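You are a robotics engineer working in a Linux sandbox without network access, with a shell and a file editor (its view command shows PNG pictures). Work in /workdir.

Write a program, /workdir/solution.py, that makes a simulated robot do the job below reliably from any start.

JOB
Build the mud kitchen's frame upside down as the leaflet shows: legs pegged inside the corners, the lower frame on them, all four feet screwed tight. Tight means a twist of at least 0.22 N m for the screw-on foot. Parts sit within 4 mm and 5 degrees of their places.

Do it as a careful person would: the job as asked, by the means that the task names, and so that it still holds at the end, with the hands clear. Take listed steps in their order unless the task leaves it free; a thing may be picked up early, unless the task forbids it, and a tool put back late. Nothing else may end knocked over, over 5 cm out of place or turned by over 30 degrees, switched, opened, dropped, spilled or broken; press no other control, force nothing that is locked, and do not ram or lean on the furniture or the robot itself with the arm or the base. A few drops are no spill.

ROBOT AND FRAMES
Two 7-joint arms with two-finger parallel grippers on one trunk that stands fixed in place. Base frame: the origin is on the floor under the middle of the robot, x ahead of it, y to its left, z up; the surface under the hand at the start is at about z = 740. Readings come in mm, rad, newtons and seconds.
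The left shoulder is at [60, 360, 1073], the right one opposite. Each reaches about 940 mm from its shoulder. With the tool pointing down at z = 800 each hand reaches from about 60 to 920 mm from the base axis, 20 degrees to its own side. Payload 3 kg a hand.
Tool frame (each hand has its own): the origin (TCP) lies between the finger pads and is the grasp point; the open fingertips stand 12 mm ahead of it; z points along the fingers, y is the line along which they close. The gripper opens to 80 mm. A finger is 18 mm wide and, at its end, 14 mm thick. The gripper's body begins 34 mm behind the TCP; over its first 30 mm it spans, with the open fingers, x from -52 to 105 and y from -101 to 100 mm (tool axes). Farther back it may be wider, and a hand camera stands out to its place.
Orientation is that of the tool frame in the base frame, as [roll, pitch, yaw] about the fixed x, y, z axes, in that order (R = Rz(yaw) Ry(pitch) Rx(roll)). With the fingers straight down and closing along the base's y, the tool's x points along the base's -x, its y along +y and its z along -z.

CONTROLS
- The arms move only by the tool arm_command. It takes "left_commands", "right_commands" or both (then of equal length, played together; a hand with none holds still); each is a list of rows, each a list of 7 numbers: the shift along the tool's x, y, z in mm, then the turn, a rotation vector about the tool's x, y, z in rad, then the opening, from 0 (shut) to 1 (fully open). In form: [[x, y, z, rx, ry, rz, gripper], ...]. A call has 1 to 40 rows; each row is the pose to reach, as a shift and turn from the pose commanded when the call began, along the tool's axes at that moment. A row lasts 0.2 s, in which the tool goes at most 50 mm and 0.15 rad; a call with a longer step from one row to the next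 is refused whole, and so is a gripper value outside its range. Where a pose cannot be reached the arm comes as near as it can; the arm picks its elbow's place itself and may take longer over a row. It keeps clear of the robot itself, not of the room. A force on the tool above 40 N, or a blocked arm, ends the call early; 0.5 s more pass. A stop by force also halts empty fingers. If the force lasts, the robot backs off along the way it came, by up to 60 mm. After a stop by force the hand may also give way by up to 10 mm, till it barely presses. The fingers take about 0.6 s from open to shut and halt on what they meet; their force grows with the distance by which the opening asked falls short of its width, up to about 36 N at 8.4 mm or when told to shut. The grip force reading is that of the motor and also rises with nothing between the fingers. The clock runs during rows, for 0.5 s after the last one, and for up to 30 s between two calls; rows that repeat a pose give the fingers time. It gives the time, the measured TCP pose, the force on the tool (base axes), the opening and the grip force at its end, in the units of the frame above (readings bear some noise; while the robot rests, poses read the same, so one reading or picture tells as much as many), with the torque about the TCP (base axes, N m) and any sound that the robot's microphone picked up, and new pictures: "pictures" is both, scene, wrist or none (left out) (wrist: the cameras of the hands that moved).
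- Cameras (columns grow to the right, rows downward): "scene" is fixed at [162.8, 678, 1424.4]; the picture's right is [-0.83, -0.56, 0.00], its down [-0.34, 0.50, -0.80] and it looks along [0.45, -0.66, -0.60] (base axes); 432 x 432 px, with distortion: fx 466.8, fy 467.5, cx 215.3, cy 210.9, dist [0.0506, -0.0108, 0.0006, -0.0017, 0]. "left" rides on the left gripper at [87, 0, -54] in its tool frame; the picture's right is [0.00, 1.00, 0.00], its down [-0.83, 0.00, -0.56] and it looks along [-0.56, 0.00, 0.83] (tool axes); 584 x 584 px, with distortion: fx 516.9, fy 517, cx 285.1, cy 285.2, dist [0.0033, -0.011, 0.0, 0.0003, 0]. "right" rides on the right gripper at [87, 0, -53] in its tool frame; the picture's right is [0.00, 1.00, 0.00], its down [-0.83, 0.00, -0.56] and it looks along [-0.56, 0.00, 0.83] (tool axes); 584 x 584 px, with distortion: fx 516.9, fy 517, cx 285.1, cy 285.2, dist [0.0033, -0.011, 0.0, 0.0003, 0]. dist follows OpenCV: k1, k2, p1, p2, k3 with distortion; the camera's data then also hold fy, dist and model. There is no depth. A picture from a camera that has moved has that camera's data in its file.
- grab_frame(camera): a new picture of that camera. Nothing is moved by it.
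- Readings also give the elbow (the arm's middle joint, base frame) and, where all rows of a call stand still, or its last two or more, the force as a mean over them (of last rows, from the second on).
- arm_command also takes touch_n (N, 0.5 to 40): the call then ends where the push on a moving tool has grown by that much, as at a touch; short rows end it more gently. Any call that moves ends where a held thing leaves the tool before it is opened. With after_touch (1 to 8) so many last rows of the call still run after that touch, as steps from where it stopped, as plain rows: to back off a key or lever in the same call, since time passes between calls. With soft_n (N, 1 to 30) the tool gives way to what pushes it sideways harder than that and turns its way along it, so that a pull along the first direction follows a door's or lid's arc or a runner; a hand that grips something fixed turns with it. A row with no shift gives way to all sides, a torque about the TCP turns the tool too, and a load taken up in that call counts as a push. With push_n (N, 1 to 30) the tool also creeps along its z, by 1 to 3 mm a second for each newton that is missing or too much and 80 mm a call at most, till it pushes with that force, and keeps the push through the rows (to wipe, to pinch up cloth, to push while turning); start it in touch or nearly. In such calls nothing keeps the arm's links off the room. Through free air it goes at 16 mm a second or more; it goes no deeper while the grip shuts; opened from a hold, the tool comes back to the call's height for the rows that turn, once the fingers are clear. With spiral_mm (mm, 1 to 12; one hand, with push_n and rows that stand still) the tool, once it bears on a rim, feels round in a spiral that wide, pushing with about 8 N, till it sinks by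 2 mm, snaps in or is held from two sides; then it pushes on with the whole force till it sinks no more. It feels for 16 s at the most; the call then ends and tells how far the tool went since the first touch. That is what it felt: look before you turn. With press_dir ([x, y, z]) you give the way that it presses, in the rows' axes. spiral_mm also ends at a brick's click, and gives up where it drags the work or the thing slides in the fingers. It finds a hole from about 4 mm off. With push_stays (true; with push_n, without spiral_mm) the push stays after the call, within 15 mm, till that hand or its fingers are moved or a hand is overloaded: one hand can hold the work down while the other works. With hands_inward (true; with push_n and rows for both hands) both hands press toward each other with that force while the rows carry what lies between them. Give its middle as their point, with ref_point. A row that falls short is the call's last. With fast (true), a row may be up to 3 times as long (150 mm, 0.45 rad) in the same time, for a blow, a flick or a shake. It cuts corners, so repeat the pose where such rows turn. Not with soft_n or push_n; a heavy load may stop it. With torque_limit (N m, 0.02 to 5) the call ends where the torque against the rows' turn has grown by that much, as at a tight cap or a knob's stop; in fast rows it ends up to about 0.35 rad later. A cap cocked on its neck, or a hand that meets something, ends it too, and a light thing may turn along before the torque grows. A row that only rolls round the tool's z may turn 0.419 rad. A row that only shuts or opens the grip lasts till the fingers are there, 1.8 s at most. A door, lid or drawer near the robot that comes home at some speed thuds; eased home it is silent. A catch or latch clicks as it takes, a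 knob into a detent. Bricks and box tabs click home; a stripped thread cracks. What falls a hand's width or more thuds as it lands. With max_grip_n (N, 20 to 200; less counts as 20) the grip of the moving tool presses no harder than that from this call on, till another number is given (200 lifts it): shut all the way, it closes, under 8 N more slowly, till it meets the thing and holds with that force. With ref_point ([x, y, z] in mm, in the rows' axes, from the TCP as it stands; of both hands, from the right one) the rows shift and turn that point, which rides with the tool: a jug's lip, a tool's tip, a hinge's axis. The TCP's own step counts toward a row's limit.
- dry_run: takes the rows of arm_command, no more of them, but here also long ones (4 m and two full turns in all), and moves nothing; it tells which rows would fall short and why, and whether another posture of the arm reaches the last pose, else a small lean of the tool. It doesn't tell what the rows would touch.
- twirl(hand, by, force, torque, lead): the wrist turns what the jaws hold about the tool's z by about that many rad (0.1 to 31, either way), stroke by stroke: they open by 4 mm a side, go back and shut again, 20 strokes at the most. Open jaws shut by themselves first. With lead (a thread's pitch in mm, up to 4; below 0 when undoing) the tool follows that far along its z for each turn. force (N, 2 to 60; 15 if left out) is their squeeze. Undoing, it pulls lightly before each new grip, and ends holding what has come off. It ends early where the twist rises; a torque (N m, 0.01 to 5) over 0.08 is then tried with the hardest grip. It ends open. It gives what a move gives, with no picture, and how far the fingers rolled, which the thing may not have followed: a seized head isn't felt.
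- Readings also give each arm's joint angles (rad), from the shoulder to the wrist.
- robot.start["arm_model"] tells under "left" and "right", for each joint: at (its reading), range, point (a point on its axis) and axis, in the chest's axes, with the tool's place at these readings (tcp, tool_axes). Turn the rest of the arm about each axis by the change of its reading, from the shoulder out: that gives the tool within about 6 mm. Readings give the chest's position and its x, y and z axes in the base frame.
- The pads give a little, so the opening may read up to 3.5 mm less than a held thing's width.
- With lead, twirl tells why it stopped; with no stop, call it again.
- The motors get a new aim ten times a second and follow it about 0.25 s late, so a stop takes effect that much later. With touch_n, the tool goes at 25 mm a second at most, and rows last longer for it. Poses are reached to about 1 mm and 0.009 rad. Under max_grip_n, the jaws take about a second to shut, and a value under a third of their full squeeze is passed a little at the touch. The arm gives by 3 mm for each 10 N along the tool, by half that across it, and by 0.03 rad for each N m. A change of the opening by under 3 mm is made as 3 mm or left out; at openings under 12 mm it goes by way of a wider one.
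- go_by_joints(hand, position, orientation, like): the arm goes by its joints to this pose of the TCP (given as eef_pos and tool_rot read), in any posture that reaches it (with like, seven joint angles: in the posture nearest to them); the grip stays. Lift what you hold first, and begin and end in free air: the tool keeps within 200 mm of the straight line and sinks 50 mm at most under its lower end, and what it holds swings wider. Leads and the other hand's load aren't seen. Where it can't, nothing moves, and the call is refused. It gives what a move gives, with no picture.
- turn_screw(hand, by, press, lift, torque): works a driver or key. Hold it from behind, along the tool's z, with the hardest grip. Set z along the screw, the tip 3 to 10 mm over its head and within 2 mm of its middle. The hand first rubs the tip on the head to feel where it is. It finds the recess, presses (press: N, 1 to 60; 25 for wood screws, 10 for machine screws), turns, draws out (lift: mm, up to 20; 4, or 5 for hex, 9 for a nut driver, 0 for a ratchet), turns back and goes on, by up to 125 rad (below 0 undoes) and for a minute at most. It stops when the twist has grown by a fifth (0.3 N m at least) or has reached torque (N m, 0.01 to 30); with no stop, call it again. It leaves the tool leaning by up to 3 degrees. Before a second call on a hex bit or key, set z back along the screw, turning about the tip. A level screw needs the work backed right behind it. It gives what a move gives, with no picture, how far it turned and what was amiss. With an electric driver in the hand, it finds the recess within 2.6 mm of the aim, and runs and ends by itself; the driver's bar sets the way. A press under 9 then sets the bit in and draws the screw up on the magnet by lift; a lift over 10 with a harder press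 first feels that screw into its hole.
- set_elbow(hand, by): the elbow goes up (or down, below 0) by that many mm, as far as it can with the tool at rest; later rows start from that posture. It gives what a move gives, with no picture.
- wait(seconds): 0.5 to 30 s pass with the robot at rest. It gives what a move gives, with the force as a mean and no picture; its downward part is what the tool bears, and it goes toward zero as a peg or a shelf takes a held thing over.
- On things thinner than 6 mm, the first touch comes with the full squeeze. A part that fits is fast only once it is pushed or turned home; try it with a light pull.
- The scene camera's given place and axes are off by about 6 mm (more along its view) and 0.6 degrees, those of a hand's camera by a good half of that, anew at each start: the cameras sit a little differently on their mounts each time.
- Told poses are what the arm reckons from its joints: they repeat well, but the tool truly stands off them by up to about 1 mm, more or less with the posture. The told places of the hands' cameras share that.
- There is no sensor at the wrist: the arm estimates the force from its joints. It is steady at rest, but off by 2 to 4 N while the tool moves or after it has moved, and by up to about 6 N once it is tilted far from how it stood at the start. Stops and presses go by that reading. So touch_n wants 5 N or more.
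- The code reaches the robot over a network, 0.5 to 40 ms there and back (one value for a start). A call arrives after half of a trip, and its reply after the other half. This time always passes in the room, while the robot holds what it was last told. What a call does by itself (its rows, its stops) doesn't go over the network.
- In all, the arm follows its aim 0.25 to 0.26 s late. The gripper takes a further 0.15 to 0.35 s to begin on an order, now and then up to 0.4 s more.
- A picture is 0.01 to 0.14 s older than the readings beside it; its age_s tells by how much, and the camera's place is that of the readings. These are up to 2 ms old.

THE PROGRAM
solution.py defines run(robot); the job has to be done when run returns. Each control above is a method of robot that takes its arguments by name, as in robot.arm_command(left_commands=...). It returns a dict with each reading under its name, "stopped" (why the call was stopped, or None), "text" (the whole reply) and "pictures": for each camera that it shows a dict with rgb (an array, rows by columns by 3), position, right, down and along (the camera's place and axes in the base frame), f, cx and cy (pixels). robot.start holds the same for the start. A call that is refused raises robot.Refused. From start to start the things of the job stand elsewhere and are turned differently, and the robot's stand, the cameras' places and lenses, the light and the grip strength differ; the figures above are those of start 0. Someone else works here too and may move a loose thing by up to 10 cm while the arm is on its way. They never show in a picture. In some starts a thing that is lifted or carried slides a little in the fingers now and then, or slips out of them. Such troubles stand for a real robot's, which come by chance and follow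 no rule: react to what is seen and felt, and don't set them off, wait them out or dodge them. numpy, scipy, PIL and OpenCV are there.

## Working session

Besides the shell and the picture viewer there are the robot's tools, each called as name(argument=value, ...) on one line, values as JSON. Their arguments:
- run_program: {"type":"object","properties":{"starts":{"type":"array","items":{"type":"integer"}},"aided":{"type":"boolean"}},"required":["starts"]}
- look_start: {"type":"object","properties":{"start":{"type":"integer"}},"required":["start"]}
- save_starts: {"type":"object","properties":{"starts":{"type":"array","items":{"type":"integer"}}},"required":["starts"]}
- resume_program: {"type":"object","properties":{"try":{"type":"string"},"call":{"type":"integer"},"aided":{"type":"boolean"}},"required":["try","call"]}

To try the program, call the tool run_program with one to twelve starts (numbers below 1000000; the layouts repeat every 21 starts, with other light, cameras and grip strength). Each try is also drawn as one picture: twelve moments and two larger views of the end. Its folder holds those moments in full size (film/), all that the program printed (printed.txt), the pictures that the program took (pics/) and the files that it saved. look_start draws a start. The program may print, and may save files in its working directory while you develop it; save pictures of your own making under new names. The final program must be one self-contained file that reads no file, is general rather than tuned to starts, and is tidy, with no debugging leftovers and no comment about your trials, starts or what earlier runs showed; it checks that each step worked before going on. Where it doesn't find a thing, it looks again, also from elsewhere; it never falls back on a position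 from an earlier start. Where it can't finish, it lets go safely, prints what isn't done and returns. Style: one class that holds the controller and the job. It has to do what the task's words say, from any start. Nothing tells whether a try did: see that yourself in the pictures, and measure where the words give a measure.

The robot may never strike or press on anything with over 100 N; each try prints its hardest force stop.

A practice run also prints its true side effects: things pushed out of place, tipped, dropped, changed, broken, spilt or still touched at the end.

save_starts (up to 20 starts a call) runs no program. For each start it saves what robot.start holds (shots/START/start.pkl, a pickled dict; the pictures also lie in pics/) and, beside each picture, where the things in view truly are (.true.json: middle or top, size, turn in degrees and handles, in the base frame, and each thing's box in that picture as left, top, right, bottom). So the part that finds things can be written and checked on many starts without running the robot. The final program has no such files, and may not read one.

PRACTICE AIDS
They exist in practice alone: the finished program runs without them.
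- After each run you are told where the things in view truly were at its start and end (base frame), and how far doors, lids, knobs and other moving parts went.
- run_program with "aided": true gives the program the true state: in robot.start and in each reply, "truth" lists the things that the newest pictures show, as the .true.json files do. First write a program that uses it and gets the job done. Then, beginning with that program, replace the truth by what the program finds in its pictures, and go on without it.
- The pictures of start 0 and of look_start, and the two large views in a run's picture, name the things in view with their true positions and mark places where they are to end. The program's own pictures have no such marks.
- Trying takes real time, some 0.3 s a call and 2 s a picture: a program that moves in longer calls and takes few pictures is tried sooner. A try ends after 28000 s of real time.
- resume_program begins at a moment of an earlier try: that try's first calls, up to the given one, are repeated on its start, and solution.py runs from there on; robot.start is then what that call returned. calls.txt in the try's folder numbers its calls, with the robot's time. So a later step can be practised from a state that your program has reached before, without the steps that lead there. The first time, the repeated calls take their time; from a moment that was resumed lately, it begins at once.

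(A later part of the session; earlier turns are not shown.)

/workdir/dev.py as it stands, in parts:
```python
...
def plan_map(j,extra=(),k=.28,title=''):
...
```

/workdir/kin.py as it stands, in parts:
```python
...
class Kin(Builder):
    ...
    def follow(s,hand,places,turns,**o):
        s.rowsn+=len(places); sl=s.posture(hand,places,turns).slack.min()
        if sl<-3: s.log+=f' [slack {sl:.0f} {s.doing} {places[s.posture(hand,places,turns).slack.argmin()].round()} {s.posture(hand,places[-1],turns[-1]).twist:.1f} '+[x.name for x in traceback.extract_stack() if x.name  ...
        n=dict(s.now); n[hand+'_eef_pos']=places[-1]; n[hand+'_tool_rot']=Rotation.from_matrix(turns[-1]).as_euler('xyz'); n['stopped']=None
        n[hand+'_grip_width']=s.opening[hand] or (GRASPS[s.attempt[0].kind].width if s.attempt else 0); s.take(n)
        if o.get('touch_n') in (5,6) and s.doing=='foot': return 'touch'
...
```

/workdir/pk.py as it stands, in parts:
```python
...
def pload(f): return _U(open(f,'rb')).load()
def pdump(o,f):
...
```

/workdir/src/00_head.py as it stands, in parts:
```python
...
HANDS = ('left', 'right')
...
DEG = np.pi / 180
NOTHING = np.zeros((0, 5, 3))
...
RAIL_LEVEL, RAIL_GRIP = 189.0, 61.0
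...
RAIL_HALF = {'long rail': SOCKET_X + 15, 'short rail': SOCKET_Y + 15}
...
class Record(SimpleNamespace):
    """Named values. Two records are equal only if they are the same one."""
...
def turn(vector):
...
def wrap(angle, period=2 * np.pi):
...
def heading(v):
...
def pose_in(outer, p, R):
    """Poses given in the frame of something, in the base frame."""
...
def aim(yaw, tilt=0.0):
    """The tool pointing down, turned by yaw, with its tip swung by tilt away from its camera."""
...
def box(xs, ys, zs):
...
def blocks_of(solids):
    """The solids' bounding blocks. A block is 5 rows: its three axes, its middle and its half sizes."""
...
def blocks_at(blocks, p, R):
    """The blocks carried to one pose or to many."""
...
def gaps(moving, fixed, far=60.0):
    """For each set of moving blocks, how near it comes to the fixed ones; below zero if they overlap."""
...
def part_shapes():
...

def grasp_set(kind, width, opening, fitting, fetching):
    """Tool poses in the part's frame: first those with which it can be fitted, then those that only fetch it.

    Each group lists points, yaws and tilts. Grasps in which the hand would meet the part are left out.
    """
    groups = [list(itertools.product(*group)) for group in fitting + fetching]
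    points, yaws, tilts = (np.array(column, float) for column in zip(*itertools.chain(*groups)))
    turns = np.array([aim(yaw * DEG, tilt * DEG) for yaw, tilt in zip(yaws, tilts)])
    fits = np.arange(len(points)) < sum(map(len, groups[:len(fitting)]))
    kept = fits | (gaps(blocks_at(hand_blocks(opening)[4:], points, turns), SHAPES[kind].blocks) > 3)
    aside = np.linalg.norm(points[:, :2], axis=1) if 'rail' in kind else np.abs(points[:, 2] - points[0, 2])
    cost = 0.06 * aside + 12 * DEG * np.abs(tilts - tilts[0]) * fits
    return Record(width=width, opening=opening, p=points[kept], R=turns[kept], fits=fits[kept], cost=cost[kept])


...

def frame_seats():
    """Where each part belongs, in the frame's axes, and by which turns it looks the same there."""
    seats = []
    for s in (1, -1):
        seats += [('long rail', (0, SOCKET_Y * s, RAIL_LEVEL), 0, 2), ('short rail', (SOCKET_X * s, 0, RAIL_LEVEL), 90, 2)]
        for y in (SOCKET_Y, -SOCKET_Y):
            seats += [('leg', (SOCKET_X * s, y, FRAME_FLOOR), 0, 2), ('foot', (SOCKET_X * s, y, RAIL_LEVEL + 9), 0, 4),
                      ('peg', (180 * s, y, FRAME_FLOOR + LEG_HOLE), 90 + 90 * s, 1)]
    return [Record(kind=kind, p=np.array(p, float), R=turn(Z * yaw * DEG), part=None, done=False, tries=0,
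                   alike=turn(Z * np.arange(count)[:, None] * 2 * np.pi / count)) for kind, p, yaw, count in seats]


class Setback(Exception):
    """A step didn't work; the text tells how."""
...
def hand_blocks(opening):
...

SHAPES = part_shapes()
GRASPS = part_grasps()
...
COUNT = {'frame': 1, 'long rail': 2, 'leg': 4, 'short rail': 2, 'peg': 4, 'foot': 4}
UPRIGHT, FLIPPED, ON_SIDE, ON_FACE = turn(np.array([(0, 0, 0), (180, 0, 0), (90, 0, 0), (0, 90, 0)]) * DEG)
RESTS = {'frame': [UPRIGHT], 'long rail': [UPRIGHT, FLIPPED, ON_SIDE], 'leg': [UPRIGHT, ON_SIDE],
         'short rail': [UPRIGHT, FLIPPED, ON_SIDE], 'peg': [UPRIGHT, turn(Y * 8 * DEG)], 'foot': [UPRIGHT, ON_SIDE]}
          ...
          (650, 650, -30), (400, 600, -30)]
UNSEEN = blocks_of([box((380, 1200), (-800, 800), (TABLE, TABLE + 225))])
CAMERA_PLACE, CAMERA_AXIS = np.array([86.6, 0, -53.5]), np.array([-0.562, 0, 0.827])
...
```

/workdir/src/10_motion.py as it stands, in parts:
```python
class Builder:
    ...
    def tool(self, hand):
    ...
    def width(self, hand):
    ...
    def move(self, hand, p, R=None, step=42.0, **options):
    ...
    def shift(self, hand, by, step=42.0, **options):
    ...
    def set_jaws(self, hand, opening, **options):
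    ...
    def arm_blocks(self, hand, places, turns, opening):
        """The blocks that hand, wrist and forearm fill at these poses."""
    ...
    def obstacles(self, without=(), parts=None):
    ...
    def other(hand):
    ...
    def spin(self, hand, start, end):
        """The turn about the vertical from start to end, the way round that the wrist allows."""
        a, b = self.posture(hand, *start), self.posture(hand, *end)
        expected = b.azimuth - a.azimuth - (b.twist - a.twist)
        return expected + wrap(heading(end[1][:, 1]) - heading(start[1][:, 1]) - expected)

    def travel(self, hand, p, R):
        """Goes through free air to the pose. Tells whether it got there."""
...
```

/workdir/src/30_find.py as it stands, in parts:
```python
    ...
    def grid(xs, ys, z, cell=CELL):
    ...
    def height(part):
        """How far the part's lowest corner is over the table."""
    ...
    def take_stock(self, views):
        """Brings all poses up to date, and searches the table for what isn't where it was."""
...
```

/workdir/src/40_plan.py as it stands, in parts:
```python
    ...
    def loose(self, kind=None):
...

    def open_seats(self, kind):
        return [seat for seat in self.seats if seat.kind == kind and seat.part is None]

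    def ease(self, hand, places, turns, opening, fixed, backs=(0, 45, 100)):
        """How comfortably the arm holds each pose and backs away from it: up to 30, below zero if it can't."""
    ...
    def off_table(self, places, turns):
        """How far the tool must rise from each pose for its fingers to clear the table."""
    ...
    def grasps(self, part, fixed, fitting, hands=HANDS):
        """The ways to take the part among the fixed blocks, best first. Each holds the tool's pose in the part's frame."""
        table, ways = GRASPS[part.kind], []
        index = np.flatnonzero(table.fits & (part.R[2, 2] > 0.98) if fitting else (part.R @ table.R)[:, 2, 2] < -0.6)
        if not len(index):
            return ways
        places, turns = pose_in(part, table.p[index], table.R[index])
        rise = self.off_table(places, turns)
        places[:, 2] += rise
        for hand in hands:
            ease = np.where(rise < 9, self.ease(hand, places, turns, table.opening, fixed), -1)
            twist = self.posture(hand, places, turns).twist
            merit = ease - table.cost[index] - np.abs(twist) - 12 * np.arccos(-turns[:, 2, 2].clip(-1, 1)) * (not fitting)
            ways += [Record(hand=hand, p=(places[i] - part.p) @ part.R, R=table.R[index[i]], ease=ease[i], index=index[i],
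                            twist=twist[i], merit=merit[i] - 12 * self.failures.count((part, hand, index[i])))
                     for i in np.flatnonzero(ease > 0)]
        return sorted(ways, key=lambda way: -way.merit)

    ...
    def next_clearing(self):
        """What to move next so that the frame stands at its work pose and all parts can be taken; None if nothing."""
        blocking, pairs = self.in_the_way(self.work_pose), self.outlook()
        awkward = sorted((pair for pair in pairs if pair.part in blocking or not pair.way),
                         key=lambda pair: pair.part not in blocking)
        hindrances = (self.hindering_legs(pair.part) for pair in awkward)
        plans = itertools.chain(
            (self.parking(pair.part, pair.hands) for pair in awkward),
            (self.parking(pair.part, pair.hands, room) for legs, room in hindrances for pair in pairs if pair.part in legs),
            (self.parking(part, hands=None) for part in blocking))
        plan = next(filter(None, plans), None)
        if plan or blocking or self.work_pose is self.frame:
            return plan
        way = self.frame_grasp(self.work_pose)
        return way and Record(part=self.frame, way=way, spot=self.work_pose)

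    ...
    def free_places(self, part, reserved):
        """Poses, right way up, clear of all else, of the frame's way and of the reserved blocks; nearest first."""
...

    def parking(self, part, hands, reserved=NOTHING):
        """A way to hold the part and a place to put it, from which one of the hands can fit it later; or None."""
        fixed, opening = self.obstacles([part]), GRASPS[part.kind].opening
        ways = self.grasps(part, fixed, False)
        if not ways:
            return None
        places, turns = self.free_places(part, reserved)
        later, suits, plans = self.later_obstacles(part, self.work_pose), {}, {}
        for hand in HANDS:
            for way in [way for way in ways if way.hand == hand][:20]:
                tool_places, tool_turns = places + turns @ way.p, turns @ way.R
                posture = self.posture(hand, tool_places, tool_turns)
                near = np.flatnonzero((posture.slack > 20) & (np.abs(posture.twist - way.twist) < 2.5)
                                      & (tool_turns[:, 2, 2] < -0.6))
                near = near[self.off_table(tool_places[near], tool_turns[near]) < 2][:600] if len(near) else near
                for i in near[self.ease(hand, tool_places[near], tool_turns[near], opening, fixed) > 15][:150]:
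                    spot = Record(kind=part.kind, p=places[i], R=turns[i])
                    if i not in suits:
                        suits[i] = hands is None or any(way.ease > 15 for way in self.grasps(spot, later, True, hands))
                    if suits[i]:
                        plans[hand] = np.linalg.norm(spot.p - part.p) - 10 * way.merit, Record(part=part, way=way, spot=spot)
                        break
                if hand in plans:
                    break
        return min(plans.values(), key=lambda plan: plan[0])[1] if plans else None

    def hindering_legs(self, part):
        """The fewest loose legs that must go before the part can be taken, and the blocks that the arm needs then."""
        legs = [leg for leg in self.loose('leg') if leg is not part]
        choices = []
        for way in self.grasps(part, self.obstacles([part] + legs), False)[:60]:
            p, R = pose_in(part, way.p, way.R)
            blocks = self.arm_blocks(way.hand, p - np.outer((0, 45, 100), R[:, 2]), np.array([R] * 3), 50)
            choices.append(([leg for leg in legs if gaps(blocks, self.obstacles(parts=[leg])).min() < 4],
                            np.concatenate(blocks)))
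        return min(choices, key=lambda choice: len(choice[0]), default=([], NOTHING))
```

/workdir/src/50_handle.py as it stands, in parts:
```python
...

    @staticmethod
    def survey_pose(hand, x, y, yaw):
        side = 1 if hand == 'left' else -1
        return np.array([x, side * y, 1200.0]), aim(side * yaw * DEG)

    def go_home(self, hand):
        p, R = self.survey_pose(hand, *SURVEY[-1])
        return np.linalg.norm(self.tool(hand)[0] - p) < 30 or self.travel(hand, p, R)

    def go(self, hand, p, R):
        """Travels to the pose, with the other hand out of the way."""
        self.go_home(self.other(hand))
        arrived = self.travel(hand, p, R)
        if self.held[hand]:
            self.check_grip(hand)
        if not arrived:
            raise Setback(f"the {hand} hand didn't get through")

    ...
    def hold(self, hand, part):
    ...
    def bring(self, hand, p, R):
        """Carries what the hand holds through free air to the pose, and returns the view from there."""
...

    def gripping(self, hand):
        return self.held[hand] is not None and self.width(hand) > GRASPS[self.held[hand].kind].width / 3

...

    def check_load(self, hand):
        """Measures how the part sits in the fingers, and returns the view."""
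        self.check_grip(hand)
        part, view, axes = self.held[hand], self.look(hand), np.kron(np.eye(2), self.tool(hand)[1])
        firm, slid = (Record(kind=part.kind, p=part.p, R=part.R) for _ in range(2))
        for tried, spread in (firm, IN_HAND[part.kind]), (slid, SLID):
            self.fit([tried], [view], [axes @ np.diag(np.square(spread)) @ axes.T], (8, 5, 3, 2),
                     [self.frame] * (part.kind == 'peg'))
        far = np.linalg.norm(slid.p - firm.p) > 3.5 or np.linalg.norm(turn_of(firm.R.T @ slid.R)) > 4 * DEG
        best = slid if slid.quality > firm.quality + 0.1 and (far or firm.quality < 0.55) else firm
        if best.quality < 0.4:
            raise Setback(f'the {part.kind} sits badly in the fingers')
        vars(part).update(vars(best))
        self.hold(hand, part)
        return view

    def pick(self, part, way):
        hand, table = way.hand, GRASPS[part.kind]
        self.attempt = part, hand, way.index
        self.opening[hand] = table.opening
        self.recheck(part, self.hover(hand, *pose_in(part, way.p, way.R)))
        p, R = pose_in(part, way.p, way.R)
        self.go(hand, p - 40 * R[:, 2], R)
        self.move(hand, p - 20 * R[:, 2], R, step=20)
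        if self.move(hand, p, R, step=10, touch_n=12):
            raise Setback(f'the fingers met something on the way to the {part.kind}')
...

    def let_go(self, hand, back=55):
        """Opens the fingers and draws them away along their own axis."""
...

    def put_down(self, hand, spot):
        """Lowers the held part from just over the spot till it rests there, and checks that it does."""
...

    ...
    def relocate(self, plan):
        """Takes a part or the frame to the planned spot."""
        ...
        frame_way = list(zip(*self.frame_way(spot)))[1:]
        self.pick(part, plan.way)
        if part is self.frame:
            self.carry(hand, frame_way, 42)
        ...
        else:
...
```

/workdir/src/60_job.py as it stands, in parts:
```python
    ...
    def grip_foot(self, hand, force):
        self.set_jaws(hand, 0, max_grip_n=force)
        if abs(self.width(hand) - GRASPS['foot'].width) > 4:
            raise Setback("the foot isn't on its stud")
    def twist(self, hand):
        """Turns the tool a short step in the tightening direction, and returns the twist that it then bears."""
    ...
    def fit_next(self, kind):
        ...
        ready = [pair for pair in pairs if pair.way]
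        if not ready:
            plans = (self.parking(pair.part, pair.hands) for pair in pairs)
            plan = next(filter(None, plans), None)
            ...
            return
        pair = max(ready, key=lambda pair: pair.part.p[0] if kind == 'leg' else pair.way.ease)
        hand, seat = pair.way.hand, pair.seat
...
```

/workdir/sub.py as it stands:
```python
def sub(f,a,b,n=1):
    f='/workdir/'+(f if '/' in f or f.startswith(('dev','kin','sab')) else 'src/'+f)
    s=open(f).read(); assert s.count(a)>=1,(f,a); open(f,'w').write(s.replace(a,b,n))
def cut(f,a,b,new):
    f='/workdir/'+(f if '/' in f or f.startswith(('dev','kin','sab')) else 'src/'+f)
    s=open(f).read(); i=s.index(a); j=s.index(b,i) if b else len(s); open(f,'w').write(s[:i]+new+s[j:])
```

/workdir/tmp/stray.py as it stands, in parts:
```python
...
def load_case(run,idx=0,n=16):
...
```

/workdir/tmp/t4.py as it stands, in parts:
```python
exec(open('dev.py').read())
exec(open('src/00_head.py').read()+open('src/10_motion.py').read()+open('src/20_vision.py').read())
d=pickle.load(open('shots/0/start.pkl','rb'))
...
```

```bash
cd /workdir; python3 - <<'E'
from sub import *
h='00_head.py'
cut(h,"def grasp_set(","def frame_seats",'''def grasp_group(points, yaws, tilts, rest=np.eye(3)):
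    """Grasps from above, at these points, of a part that lies turned by rest: place, turn and tilt of each."""
    return [(point @ rest, rest.T @ aim(yaw * DEG, tilt * DEG), tilt)
            for point, yaw, tilt in itertools.product(np.array(points, float), yaws, tilts)]


def grasp_set(kind, widths, opening, fitting, fetching):
    """Tool poses in the part's frame: first those with which it can be fitted, then those that only fetch it.

    Widths are the part's along its own axes. Grasps in which the hand would meet the part are left out.
    """
    points, turns, tilts = map(np.array, zip(*fitting, *fetching))
    fits = np.arange(len(points)) < len(fitting)
    kept = fits | (gaps(blocks_at(hand_blocks(opening)[4:], points, turns), SHAPES[kind].blocks) > 3)
    aside = np.abs(points[:, 0] if 'rail' in kind else points[:, 2] - points[0, 2])
    cost = 0.06 * aside + 12 * DEG * np.abs(tilts - tilts[0]) * fits
    return Record(widths=widths, opening=opening, p=points[kept], R=turns[kept], fits=fits[kept], cost=cost[kept])


def part_grasps():
    quarters, halves, all_round, slight = range(0, 360, 90), (0, 180), range(0, 360, 15), range(-45, 46, 15)
    grasps = {
        'frame': grasp_set('frame', (16, 16, 16), 50, grasp_group([(0, 0, 52)], (90, 270), [0]),
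                           grasp_group([(0, 0, 54)], (90, 270), (-15, 15))),
        'leg': grasp_set('leg', (29.7, 29.7, 29.7), 50,
                         grasp_group([(0, 0, 168)], quarters, [0]) + grasp_group([(0, 0, 165)], quarters, (-30, -15, 15, 30)),
                         grasp_group([(0, 0, z) for z in (160, 135, 100, 60)], quarters, range(-150, 151, 15))),
        'peg': grasp_set('peg', (21, 21, 21), 42, grasp_group([(-15, 0, 4.5)], [0], (20, 14)),
                         grasp_group([(-14, 0, 2)], halves, slight)),
        'foot': grasp_set('foot', (32.5, 32.5, 20), 50, grasp_group([(0, 0, 15.5)], all_round, [0]),
                          grasp_group([(0, 0, 10)], all_round, range(-45, 46, 15))
                          + grasp_group([(0, 0, -5)], all_round, [0], FLIPPED)
                          + [grasp for yaw in all_round for grasp in
                             grasp_group([(0, -10, 10)], halves, [0], ON_SIDE @ turn(Z * yaw * DEG))]),
    }
    for kind, half in RAIL_HALF.items():
        inner, points = half - 15 - RAIL_GRIP, [(x, 0, 4) for x in np.linspace(42 - half, half - 42, 7)]
        grasps[kind] = grasp_set(kind, (29.6, 29.6, 17.7), 42,
                                 grasp_group([(-inner, 0, 6)], [0], [0]) + grasp_group([(inner, 0, 6)], [180], [0]),
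                                 [grasp for rest in (UPRIGHT, FLIPPED, ON_SIDE, ON_SIDE.T)
                                  for grasp in grasp_group(points, halves, slight, rest)])
    return grasps


''')
sub(h,"UPRIGHT, FLIPPED, ON_SIDE, ON_FACE = turn(np.array([(0, 0, 0), (180, 0, 0), (90, 0, 0), (0, 90, 0)]) * DEG)\n","")
sub(h,"SHAPES = part_shapes()","UPRIGHT, FLIPPED, ON_SIDE, ON_FACE = turn(np.array([(0, 0, 0), (180, 0, 0), (90, 0, 0), (0, 90, 0)]) * DEG)\nSHAPES = part_shapes()")
sub(h,"UNSEEN = ",'''MEETING_PLACE = np.array([560, 0, 1120.0])
MEETING_TURNS = np.array([aim(toward * DEG, tilt * DEG) @ turn(Z * roll * DEG) for toward in range(0, 360, 30)
                          for tilt in (30, 45, 60, 75, 90) for roll in range(0, 360, 30)])
UNSEEN = ''')
m='10_motion.py'
sub(m,'''        return expected + wrap(heading(end[1][:, 1]) - heading(start[1][:, 1]) - expected)''','''        *_, sine, cosine = Rotation.from_matrix(end[1] @ start[1].T).as_quat()
        return expected + wrap(2 * np.arctan2(sine, cosine) - expected)''')
p='40_plan.py'
sub(p,"    def open_seats(",'''    def astray(self, part):
        """Whether the part lies otherwise than right way up on the bare table."""
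        return part.R[2, 2] < (0.98 if part.kind == 'peg' else 0.999) or self.height(part) > 3

    def open_seats(''')
sub(p,"table.fits & (part.R[2, 2] > 0.98) if fitting","table.fits & (not self.astray(part)) if fitting")
sub(p,"twist=twist[i], merit=merit[i] - 12 * self.failures.count((part, hand, index[i])))","twist=twist[i], merit=merit[i] - 12 * self.failures.count((part, hand, index[i])), first=None)")
sub(p,"key=lambda pair: pair.part not in blocking)","key=lambda pair: (not self.astray(pair.part), pair.part not in blocking))")
cut(p,"    def parking(","        places, turns = self.free_places(part, reserved)",'''    def parking(self, part, hands, reserved=NOTHING):
        """A way to hold the part and a place to put it, from which one of the hands can fit it later; or None."""
        ways = self.grasps(part, self.obstacles([part]), False)
        plan = self.setting_down(part, [way for way in ways if way.R[2, 2] < -0.6], hands, reserved)
        if plan or not self.astray(part):
            return plan
        return self.setting_down(part, self.handovers(part, ways), hands, reserved)

    def handovers(self, part, ways):
        """Ways for the other hand to take the part by its top from a hand that holds it up in one of these ways."""
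        table, found = GRASPS[part.kind], []
        tops = np.flatnonzero(table.R[:, 2, 2] < -0.9)

        def swept(p, R, opening):
            return np.concatenate([blocks_at(hand_blocks(opening), p - back * R[..., 2], R) for back in (0, 30, 60)], -3)

        for first in ways:
            if sum(way.first.hand == first.hand for way in found) < 3:
                opening = round(self.grip_width(part, part.R @ first.R)) + 8
                apart = gaps(swept(table.p[tops], table.R[tops], table.opening), swept(first.p, first.R, opening), 15)
                if apart.max() > 4:
                    choices = tops[np.argsort(table.cost[tops] - apart)[:np.sum(apart > max(4, apart.max() - 4))]]
                    found += itertools.islice(self.meetings(part, first, choices[:24]), 1)
        return found

    def meetings(self, part, first, choices):
        """Poses in the air at which the other hand can take the part, with one of the chosen grasps; best first."""
        table, giver, taker = GRASPS[part.kind], first.hand, self.other(first.hand)
        slack = self.posture(giver, MEETING_PLACE, MEETING_TURNS).slack
        giving, slack = MEETING_TURNS[slack > 30], slack[slack > 30]
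        turns = giving @ first.R.T
        places = MEETING_PLACE - turns @ first.p
        taking = turns[:, None] @ table.R[choices]
        grips = places[:, None] + table.p[choices] @ turns.transpose(0, 2, 1)
        posture = self.posture(taker, grips, taking)
        merit = (np.minimum(posture.slack, slack[:, None]).clip(max=120) - 2 * table.cost[choices]
                 - 100 * np.maximum(taking[..., 2, 2], giving[:, None, 2, 2]) - 1000 * (posture.slack < 30))
        fixed = self.obstacles([part])
        for i, j in np.c_[np.unravel_index(np.argsort(-merit, None)[:20], merit.shape)]:
            moving = [self.arm_blocks(giver, MEETING_PLACE[None], giving[i, None], table.opening),
                      self.arm_blocks(taker, grips[i, j, None], taking[i, j, None], table.opening),
                      blocks_at(SHAPES[part.kind].blocks, places[i, None], turns[i, None])]
            if (posture.slack[i, j] > 30 and gaps(np.concatenate(moving, 1), fixed)[0] > 30
                    and gaps(moving[0][:, -5:], moving[1][0, -5:])[0] > 30):
                yield Record(hand=taker, p=table.p[choices[j]], R=table.R[choices[j]], twist=posture.twist[i, j],
                             merit=first.merit + merit[i, j] / 10, first=first, air=Record(p=places[i], R=turns[i]))

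    def setting_down(self, part, ways, hands, reserved):
        """The best of the ways together with a spot on which it sets the part down right way up; or None."""
        if not ways:
            return None
        fixed, opening = self.obstacles([part]), GRASPS[part.kind].opening
''')
sub(p,'''                near = np.flatnonzero((posture.slack > 20) & (np.abs(posture.twist - way.twist) < 2.5)
                                      & (tool_turns[:, 2, 2] < -0.6))''','''                near = np.flatnonzero((posture.slack > 20) & (np.abs(posture.twist - way.twist) < 2.5))''')
g='50_handle.py'
cut(g,"    def gripping(","    def check_load(",'''    @staticmethod
    def grip_width(part, R):
        """How wide the part is between the fingers of a tool that is turned so."""
        return GRASPS[part.kind].widths[np.abs(R[:, 1] @ part.R).argmax()]

    def gripping(self, hand):
        return self.held[hand] is not None and self.width(hand) > min(GRASPS[self.held[hand].kind].widths) / 2

    def spans(self, hand, part):
        """Whether the fingers stand as far apart as the part is wide."""
        return abs(self.width(hand) - self.grip_width(part, self.tool(hand)[1])) < 4

    def check_grip(self, hand):
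        if not self.spans(hand, self.held[hand]):
            raise Setback(f"the {self.held[hand].kind} isn't between the fingers as it should be")

''')
cut(g,"    def let_go(","    def put_down(",'''    def hand_over(self, way):
        """Passes what one hand holds to the other, which takes it in this way."""
        giver, taker = way.first.hand, way.hand
        part = self.held[giver]
        self.bring(giver, way.air.p, way.air.R)
        p, R = pose_in(part, way.p, way.R)
        self.opening[taker] = GRASPS[part.kind].opening
        if not self.travel(taker, p - 60 * R[:, 2], R):
            raise Setback(f"the {taker} hand didn't get through")
        self.move(taker, p - 30 * R[:, 2], R, step=15)
        if not self.move(taker, p, R, step=5, touch_n=10):
            self.set_jaws(taker, 0, max_grip_n=200)
        if not self.spans(taker, part):
            self.draw_off(taker, GRASPS[part.kind].opening, 70)
            raise Setback(f"the {part.kind} doesn't pass from hand to hand")
        self.held[giver] = None
        self.hold(taker, part)
        self.draw_off(giver, self.width(giver) + 8, 70)

    def draw_off(self, hand, opening, back):
        """Opens the fingers and draws them away along their own axis."""
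        self.set_jaws(hand, opening)
        self.held[hand] = None
        self.shift(hand, -back * self.tool(hand)[1][:, 2], step=25)

    def let_go(self, hand, back=55):
        self.draw_off(hand, GRASPS[self.held[hand].kind].opening, back)

''')
sub(g,'''        self.pick(part, plan.way)
        if part is self.frame:''','''        self.pick(part, plan.way.first or plan.way)
        if plan.way.first:
            self.hand_over(plan.way)
            part.origin = spot
        if part is self.frame:''')
sub(g,"    def pick(self, part, way):\n",'''    def pick(self, part, way):
        """Looks at the part once more, takes it in this way and lifts it a little."""
''')
j='60_job.py'
sub(j,"abs(self.width(hand) - GRASPS['foot'].width) > 4","abs(self.width(hand) - GRASPS['foot'].widths[0]) > 4")
cut('70_run.py' if False else j,"        if not ready:\n","        pair = max(ready",'''        plans = (self.parking(pair.part, pair.hands) for pair in pairs if self.astray(pair.part) or not ready)
        if plan := next(filter(None, plans), None):
            self.relocate(plan)
            return
        if not ready:
            raise Setback(f'no {kind} can be taken')
''')
sub('kin.py',"GRASPS[s.attempt[0].kind].width if","s.grip_width(s.attempt[0],turns[-1]) if")
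E
grep -n "\.width\b" src/*.py | grep -v "self.width" ; cat > tmp/p4.py <<'E'
exec(open('/workdir/tmp/stray.py').read())
import os
def stocked(r):
    j,views=load_case(r); f=f'/workdir/tmp/st{r}.pkl'
    if os.path.exists(f): vars(j).update(pload(f))
    else:
        j.take_stock(views); pdump({k:v for k,v in vars(j).items() if k not in('robot','now')},f)
    j.unseen=NOTHING; j.work_pose=j.frame
    return j
if __name__=='__main__':
  for r in sys.argv[1:]:
    j=stocked(r)
    for p in j.loose():
        if j.astray(p):
            t=time.time(); ways=j.grasps(p,j.obstacles([p]),False); plan=j.parking(p,HANDS)
            print(r,p.kind,p.p.round(),p.R[2],len(ways),'ways','%.1fs'%(time.time()-t),end=' ')
            if not plan: print('NONE',len(j.handovers(p,ways))); continue
            w=plan.way; f=w.first or w
            print(f.hand,f.p.round(),'picktilt %.0f'%np.degrees(np.arccos(-(p.R@f.R)[2,2].clip(-1,1))),'spot',plan.spot.p.round(),'puttilt %.0f'%np.degrees(np.arccos(-w.R[2,2].clip(-1,1))))
            if w.first: print('       taker',w.p,'giver z',(w.air.R@f.R)[:,2],'x',(w.air.R@f.R)[:,0],'taker z',(w.air.R@w.R)[:,2],'x',(w.air.R@w.R)[:,0],'twist %.1f merit %.0f'%(w.twist,w.merit))
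E
(python3 tmp/p4.py 29_start42 29_start46 29_start43 29_start45 29_start47 > tmp/o1.txt 2>&1 &  python3 tmp/p4.py 29_start48 29_start49 29_start50 29_start51 29_start52 29_start53 > tmp/o2.txt 2>&1; wait); cat tmp/o1.txt tmp/o2.txt
```

```text
29_start42 short rail [519.  46. 755.] [ 0.05 -0.16  0.99] 15 ways 0.2s right [62.  0.  4.] picktilt 10 spot [600. 180. 749.] puttilt 0
29_start46 leg [845. -79. 754.] [-0.82 -0.15  0.55] 14 ways 0.6s right [ -0.  -0. 160.] picktilt 14 spot [810. -30. 740.] puttilt 45
29_start46 short rail [ 548. -299.  761.] [0.16 0.11 0.98] 32 ways 0.2s right [ 0. -0.  4.] picktilt 11 spot [ 540. -360.  749.] puttilt 0
29_start46 foot [519. 122. 760.] [ 0. -0. -1.] 3 ways 0.4s left [-0. -0.  5.] picktilt 0 spot [570. 180. 740.] puttilt 0
       taker [ 0.   0.  15.5] giver z [-0. -1. -0.] x [ 0.5   0.   -0.87] taker z [0. 1. 0.] x [-0.87  0.   -0.5 ] twist -0.9 merit 21
29_start43 leg [729.  57. 765.] [0.   0.97 0.23] 22 ways 0.6s right [  0.  -0. 100.] picktilt 2 spot [720. 450. 740.] puttilt 15
       taker [  0.   0. 165.] giver z [-0.25  0.43 -0.87] x [ 0.43 -0.75 -0.5 ] taker z [ 0.25 -0.43 -0.87] x [-0.43  0.75 -0.5 ] twist 0.6 merit 31
29_start43 short rail [ 596. -174.  755.] [-0.  1. -0.] 0 ways 0.0s NONE 0
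29_start45 foot [1130. -277.  760.] [-0.  0. -1.] 0 ways 0.0s NONE 0
29_start47 leg [814.  30. 754.] [-1.    0.03  0.  ] 0 ways 0.0s NONE 0
29_start47 foot [749. 153. 757.] [-0. -1.  0.] 0 ways 0.0s NONE 0
29_start47 leg [871.  57. 755.] [-1.    0.03 -0.  ] 0 ways 0.0s NONE 0
29_start48 long rail [ 801. -395.  749.] [ 0. -0. -1.] 25 ways 0.2s NONE 3
29_start48 leg [952. 331. 755.] [-0.  1. -0.] 0 ways 0.0s NONE 0
29_start48 leg [ 664. -414.  756.] [-1.  0.  0.] 16 ways 0.5s right [ -0.  -0. 135.] picktilt 0 spot [510. 150. 740.] puttilt 15
       taker [  0.   0. 165.] giver z [-0.43  0.75 -0.5 ] x [-0.25  0.43  0.87] taker z [ 0.35 -0.61 -0.71] x [-0.35  0.61 -0.71] twist 0.8 merit 44
29_start49 long rail [ 522. -443.  755.] [ 0.    1.   -0.01] 22 ways 0.2s NONE 3
29_start49 foot [763. 300. 757.] [ 0.  1. -0.] 0 ways 0.0s NONE 0
29_start50 foot [ 759. -241.  757.] [0. 1. 0.] 0 ways 0.0s NONE 0
29_start51 leg [869. 267. 755.] [ 0.  1. -0.] 0 ways 0.0s NONE 0
29_start52 long rail [ 602. -655.  755.] [ 0.  1. -0.] 40 ways 0.2s right [-0.  4.  0.] picktilt 0 spot [780. 150. 749.] puttilt 0
       taker [87.5  0.   6. ] giver z [ 0.    0.71 -0.71] x [ 1. -0.  0.] taker z [ 0.   -0.71 -0.71] x [-1.  0. -0.] twist -0.3 merit 48
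29_start52 foot [ 747. -689.  757.] [ 0. -1. -0.] 6 ways 0.2s NONE 0
29_start53 leg [798. 130. 755.] [-0.  1. -0.] 0 ways 0.0s NONE 0
29_start53 long rail [530. 421. 754.] [0. 1. 0.] 34 ways 0.2s left [ 0.  4. -0.] picktilt 0 spot [ 810. -510.  749.] puttilt 0
       taker [-87.5   0.    6. ] giver z [-0.   -0.71 -0.71] x [ 1. -0. -0.] taker z [-0.    0.71 -0.71] x [-1. -0.  0.] twist 0.3 merit 48
29_start53 foot [ 729. -474.  760.] [-0. -0. -1.] 14 ways 0.3s right [0. 0. 5.] picktilt 0 spot [780. 300. 740.] puttilt 0
       taker [ 0.   0.  15.5] giver z [ 0.  1. -0.] x [-0. -0. -1.] taker z [-0. -1.  0.] x [-0.97  0.   -0.26] twist 0.7 merit 24
```

```bash
cd /workdir; cat > tmp/p5.py <<'E'
sys_argv=None
exec(open('/workdir/tmp/p4.py').read().split("if __name__")[0])
ims=[]
for r in sys.argv[1:]:
    j=stocked(r)
    for p in j.loose():
        if j.astray(p) and not j.grasps(p,j.obstacles([p]),False):
            T=GRASPS[p.kind]; idx=np.flatnonzero((p.R@T.R)[:,2,2]<-.6); P,R=pose_in(p,T.p[idx],T.R[idx]); rise=j.off_table(P,R); P[:,2]+=rise
            print(r,p.kind,p.p.round(),len(idx),'rise',rise.min().round(1))
            for h in HANDS:
                sl=j.posture(h,P,R).slack; ok=(sl>0)&(rise<9)
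                print('   ',h,'reach',ok.sum(),'best slack %.0f'%sl.max(),'alone',(j.ease(h,P,R,T.opening,NOTHING[:0] if 0 else blocks_of([box((5000,5001),(0,1),(0,1))]))[ok]>0).sum(),end=' blockers:')
                for o in j.parts:
                    if o is not p and ok.any():
                        n=(j.ease(h,P[ok],R[ok],T.opening,j.obstacles(parts=[o]))>0).sum(); n0=(j.ease(h,P[ok],R[ok],T.opening,blocks_of([box((5000,5001),(0,1),(0,1))]))>0).sum()
                        if n<n0: print(f' {o.kind}{o.p[:2].round()}:{n}',end='')
                print()
    ims.append(plan_map(j,[p for p in j.loose() if j.astray(p)],title=r))
grid(ims,'/workdir/tmp/a.png',3)
E
python3 tmp/p5.py 29_start43 29_start47 29_start48 29_start49 29_start50 29_start51 29_start53
```

```text
29_start43 short rail [ 596. -174.  755.] 48 rise 0.0
    left reach 33 best slack 129 alone 31 blockers: frame[751. -12.]:0 leg[729.  57.]:14 peg[ 547. -231.]:20 peg[ 673. -169.]:27
    right reach 48 best slack 226 alone 48 blockers: frame[751. -12.]:0 leg[ 783. -271.]:43 leg[ 757. -197.]:43 leg[729.  57.]:29 peg[ 547. -231.]:35 peg[ 673. -169.]:33
29_start47 leg [814.  30. 754.] 30 rise 0.8
    left reach 0 best slack -37 alone 0 blockers:
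    right reach 0 best slack -44 alone 0 blockers:
29_start47 foot [749. 153. 757.] 24 rise 0.0
    left reach 10 best slack 120 alone 9 blockers: frame[616.   4.]:0
    right reach 0 best slack -3 alone 0 blockers:
29_start47 leg [871.  57. 755.] 30 rise 0.8
    left reach 0 best slack -77 alone 0 blockers:
    right reach 0 best slack -73 alone 0 blockers:
29_start48 leg [952. 331. 755.] 30 rise 0.0
    left reach 9 best slack 65 alone 8 blockers: long rail[708. 526.]:2 leg[690. 349.]:3 foot[838. 369.]:6
    right reach 0 best slack -326 alone 0 blockers:
29_start49 foot [763. 300. 757.] 24 rise 0.0
    left reach 11 best slack 95 alone 9 blockers: frame[615.  70.]:8 leg[656. 292.]:1 leaflet[943.  81.]:8 leg[606. 367.]:4
    right reach 0 best slack -131 alone 0 blockers:
29_start50 foot [ 759. -241.  757.] 24 rise 0.0
    left reach 0 best slack -27 alone 0 blockers:
    right reach 9 best slack 128 alone 9 blockers: frame[633.  13.]:0 leg[ 760. -337.]:1 leg[ 631. -284.]:3
29_start51 leg [869. 267. 755.] 30 rise 0.0
    left reach 0 best slack -37 alone 0 blockers:
    right reach 0 best slack -236 alone 0 blockers:
29_start53 leg [798. 130. 755.] 30 rise 0.0
    left reach 28 best slack 163 alone 28 blockers: frame[580. -70.]:2 leg[565. 192.]:8 short rail[833. 219.]:22 foot[661. 177.]:12
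    right reach 16 best slack 97 alone 15 blockers: frame[580. -70.]:0 leg[565. 192.]:2 foot[661. 177.]:2
```

View /workdir/tmp/a.png

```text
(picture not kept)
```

```bash
cd /workdir; cat > tmp/p6.py <<'E'
exec(open('/workdir/tmp/p4.py').read().split("if __name__")[0])
for r in sys.argv[1:]:
    j=stocked(r)
    for p in j.loose():
        if j.astray(p) and 'rail' in p.kind:
            ways=j.grasps(p,j.obstacles([p]),False); H=j.handovers(p,ways)
            places,turns=j.free_places(p,NOTHING); fixed=j.obstacles([p]); print(r,p.kind,len(places),'free', (places[:,1]>0).sum())
            for w in H:
                tp,tt=places+turns@w.p,turns@w.R; po=j.posture(w.hand,tp,tt)
                a=po.slack>20; b=a&(np.abs(po.twist-w.twist)<2.5); near=np.flatnonzero(b)
                e=j.ease(w.hand,tp[near],tt[near],42,fixed)
                print('  ',w.hand,w.p,'twist %.1f'%w.twist,a.sum(),b.sum(),(j.off_table(tp[near],tt[near])<2).sum() if len(near) else 0,(e>15).sum())
# side foot clearance
T=GRASPS['foot']; tops=np.flatnonzero(T.R[:,2,2]<-.8)
def swept(p,R,o): return np.concatenate([blocks_at(hand_blocks(o),p-b*R[...,2],R) for b in (0,30,60)],-3)
for name,grp,o in [('flats off %d'%k,grasp_group([(0,-10,k)],[0],[0],ON_SIDE),26) for k in (6,10,13)]+[('dia tilt %d'%t,grasp_group([(0,0,8)],[0],[t]),39) for t in (120,135,150,-120,-135,-150)]:
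    p,R,_=grp[0]
    for to in 50,42:
        g=gaps(swept(T.p[tops],T.R[tops],to),swept(p,R,o),15); i=g.argmax()
        print(name,to,'%.1f'%g.max(),T.p[tops[i]],'tilt %.0f'%np.degrees(np.arccos(-T.R[tops[i],2,2])),'cam up' if T.R[tops[i],2,0]>0 else 'cam down')
E
python3 tmp/p6.py 29_start48 29_start49
```

```text
29_start48 long rail 166 free 22
   left [-40.5   0.    4. ] twist 3.0 8 7 0 3
   left [-40.5   0.    4. ] twist 1.9 8 8 0 3
   left [0. 0. 4.] twist 1.7 5 5 0 1
29_start49 long rail 338 free 62
   left [-87.5   0.    6. ] twist 2.9 30 15 15 0
   left [-40.5   0.    4. ] twist 2.6 30 22 0 2
   left [81.  0.  4.] twist 0.1 30 30 30 0
flats off 6 50 6.0 [ 0.  0. 10.] tilt 30 cam down
flats off 6 42 6.0 [ 0.  0. 10.] tilt 30 cam down
flats off 10 50 8.0 [ 0.  0. 10.] tilt 30 cam down
flats off 10 42 8.0 [ 0.  0. 10.] tilt 30 cam down
flats off 13 50 10.0 [ 0.  0. 10.] tilt 30 cam down
flats off 13 42 10.0 [ 0.  0. 10.] tilt 30 cam down
dia tilt 120 50 -2.0 [ 0.   0.  15.5] tilt 0 cam down
dia tilt 120 42 0.0 [ 0.   0.  15.5] tilt 0 cam down
dia tilt 135 50 2.0 [ 0.   0.  15.5] tilt 0 cam down
dia tilt 135 42 5.0 [ 0.   0.  15.5] tilt 0 cam down
dia tilt 150 50 9.0 [ 0.   0.  15.5] tilt 0 cam down
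dia tilt 150 42 9.0 [ 0.   0.  15.5] tilt 0 cam down
dia tilt -120 50 -5.0 [ 0.   0.  15.5] tilt 0 cam down
dia tilt -120 42 -2.0 [ 0.  0. 10.] tilt 30 cam down
dia tilt -135 50 2.0 [ 0.   0.  15.5] tilt 0 cam down
dia tilt -135 42 4.0 [ 0.   0.  15.5] tilt 0 cam down
dia tilt -150 50 9.0 [ 0.   0.  15.5] tilt 0 cam down
dia tilt -150 42 9.0 [ 0.   0.  15.5] tilt 0 cam down
```

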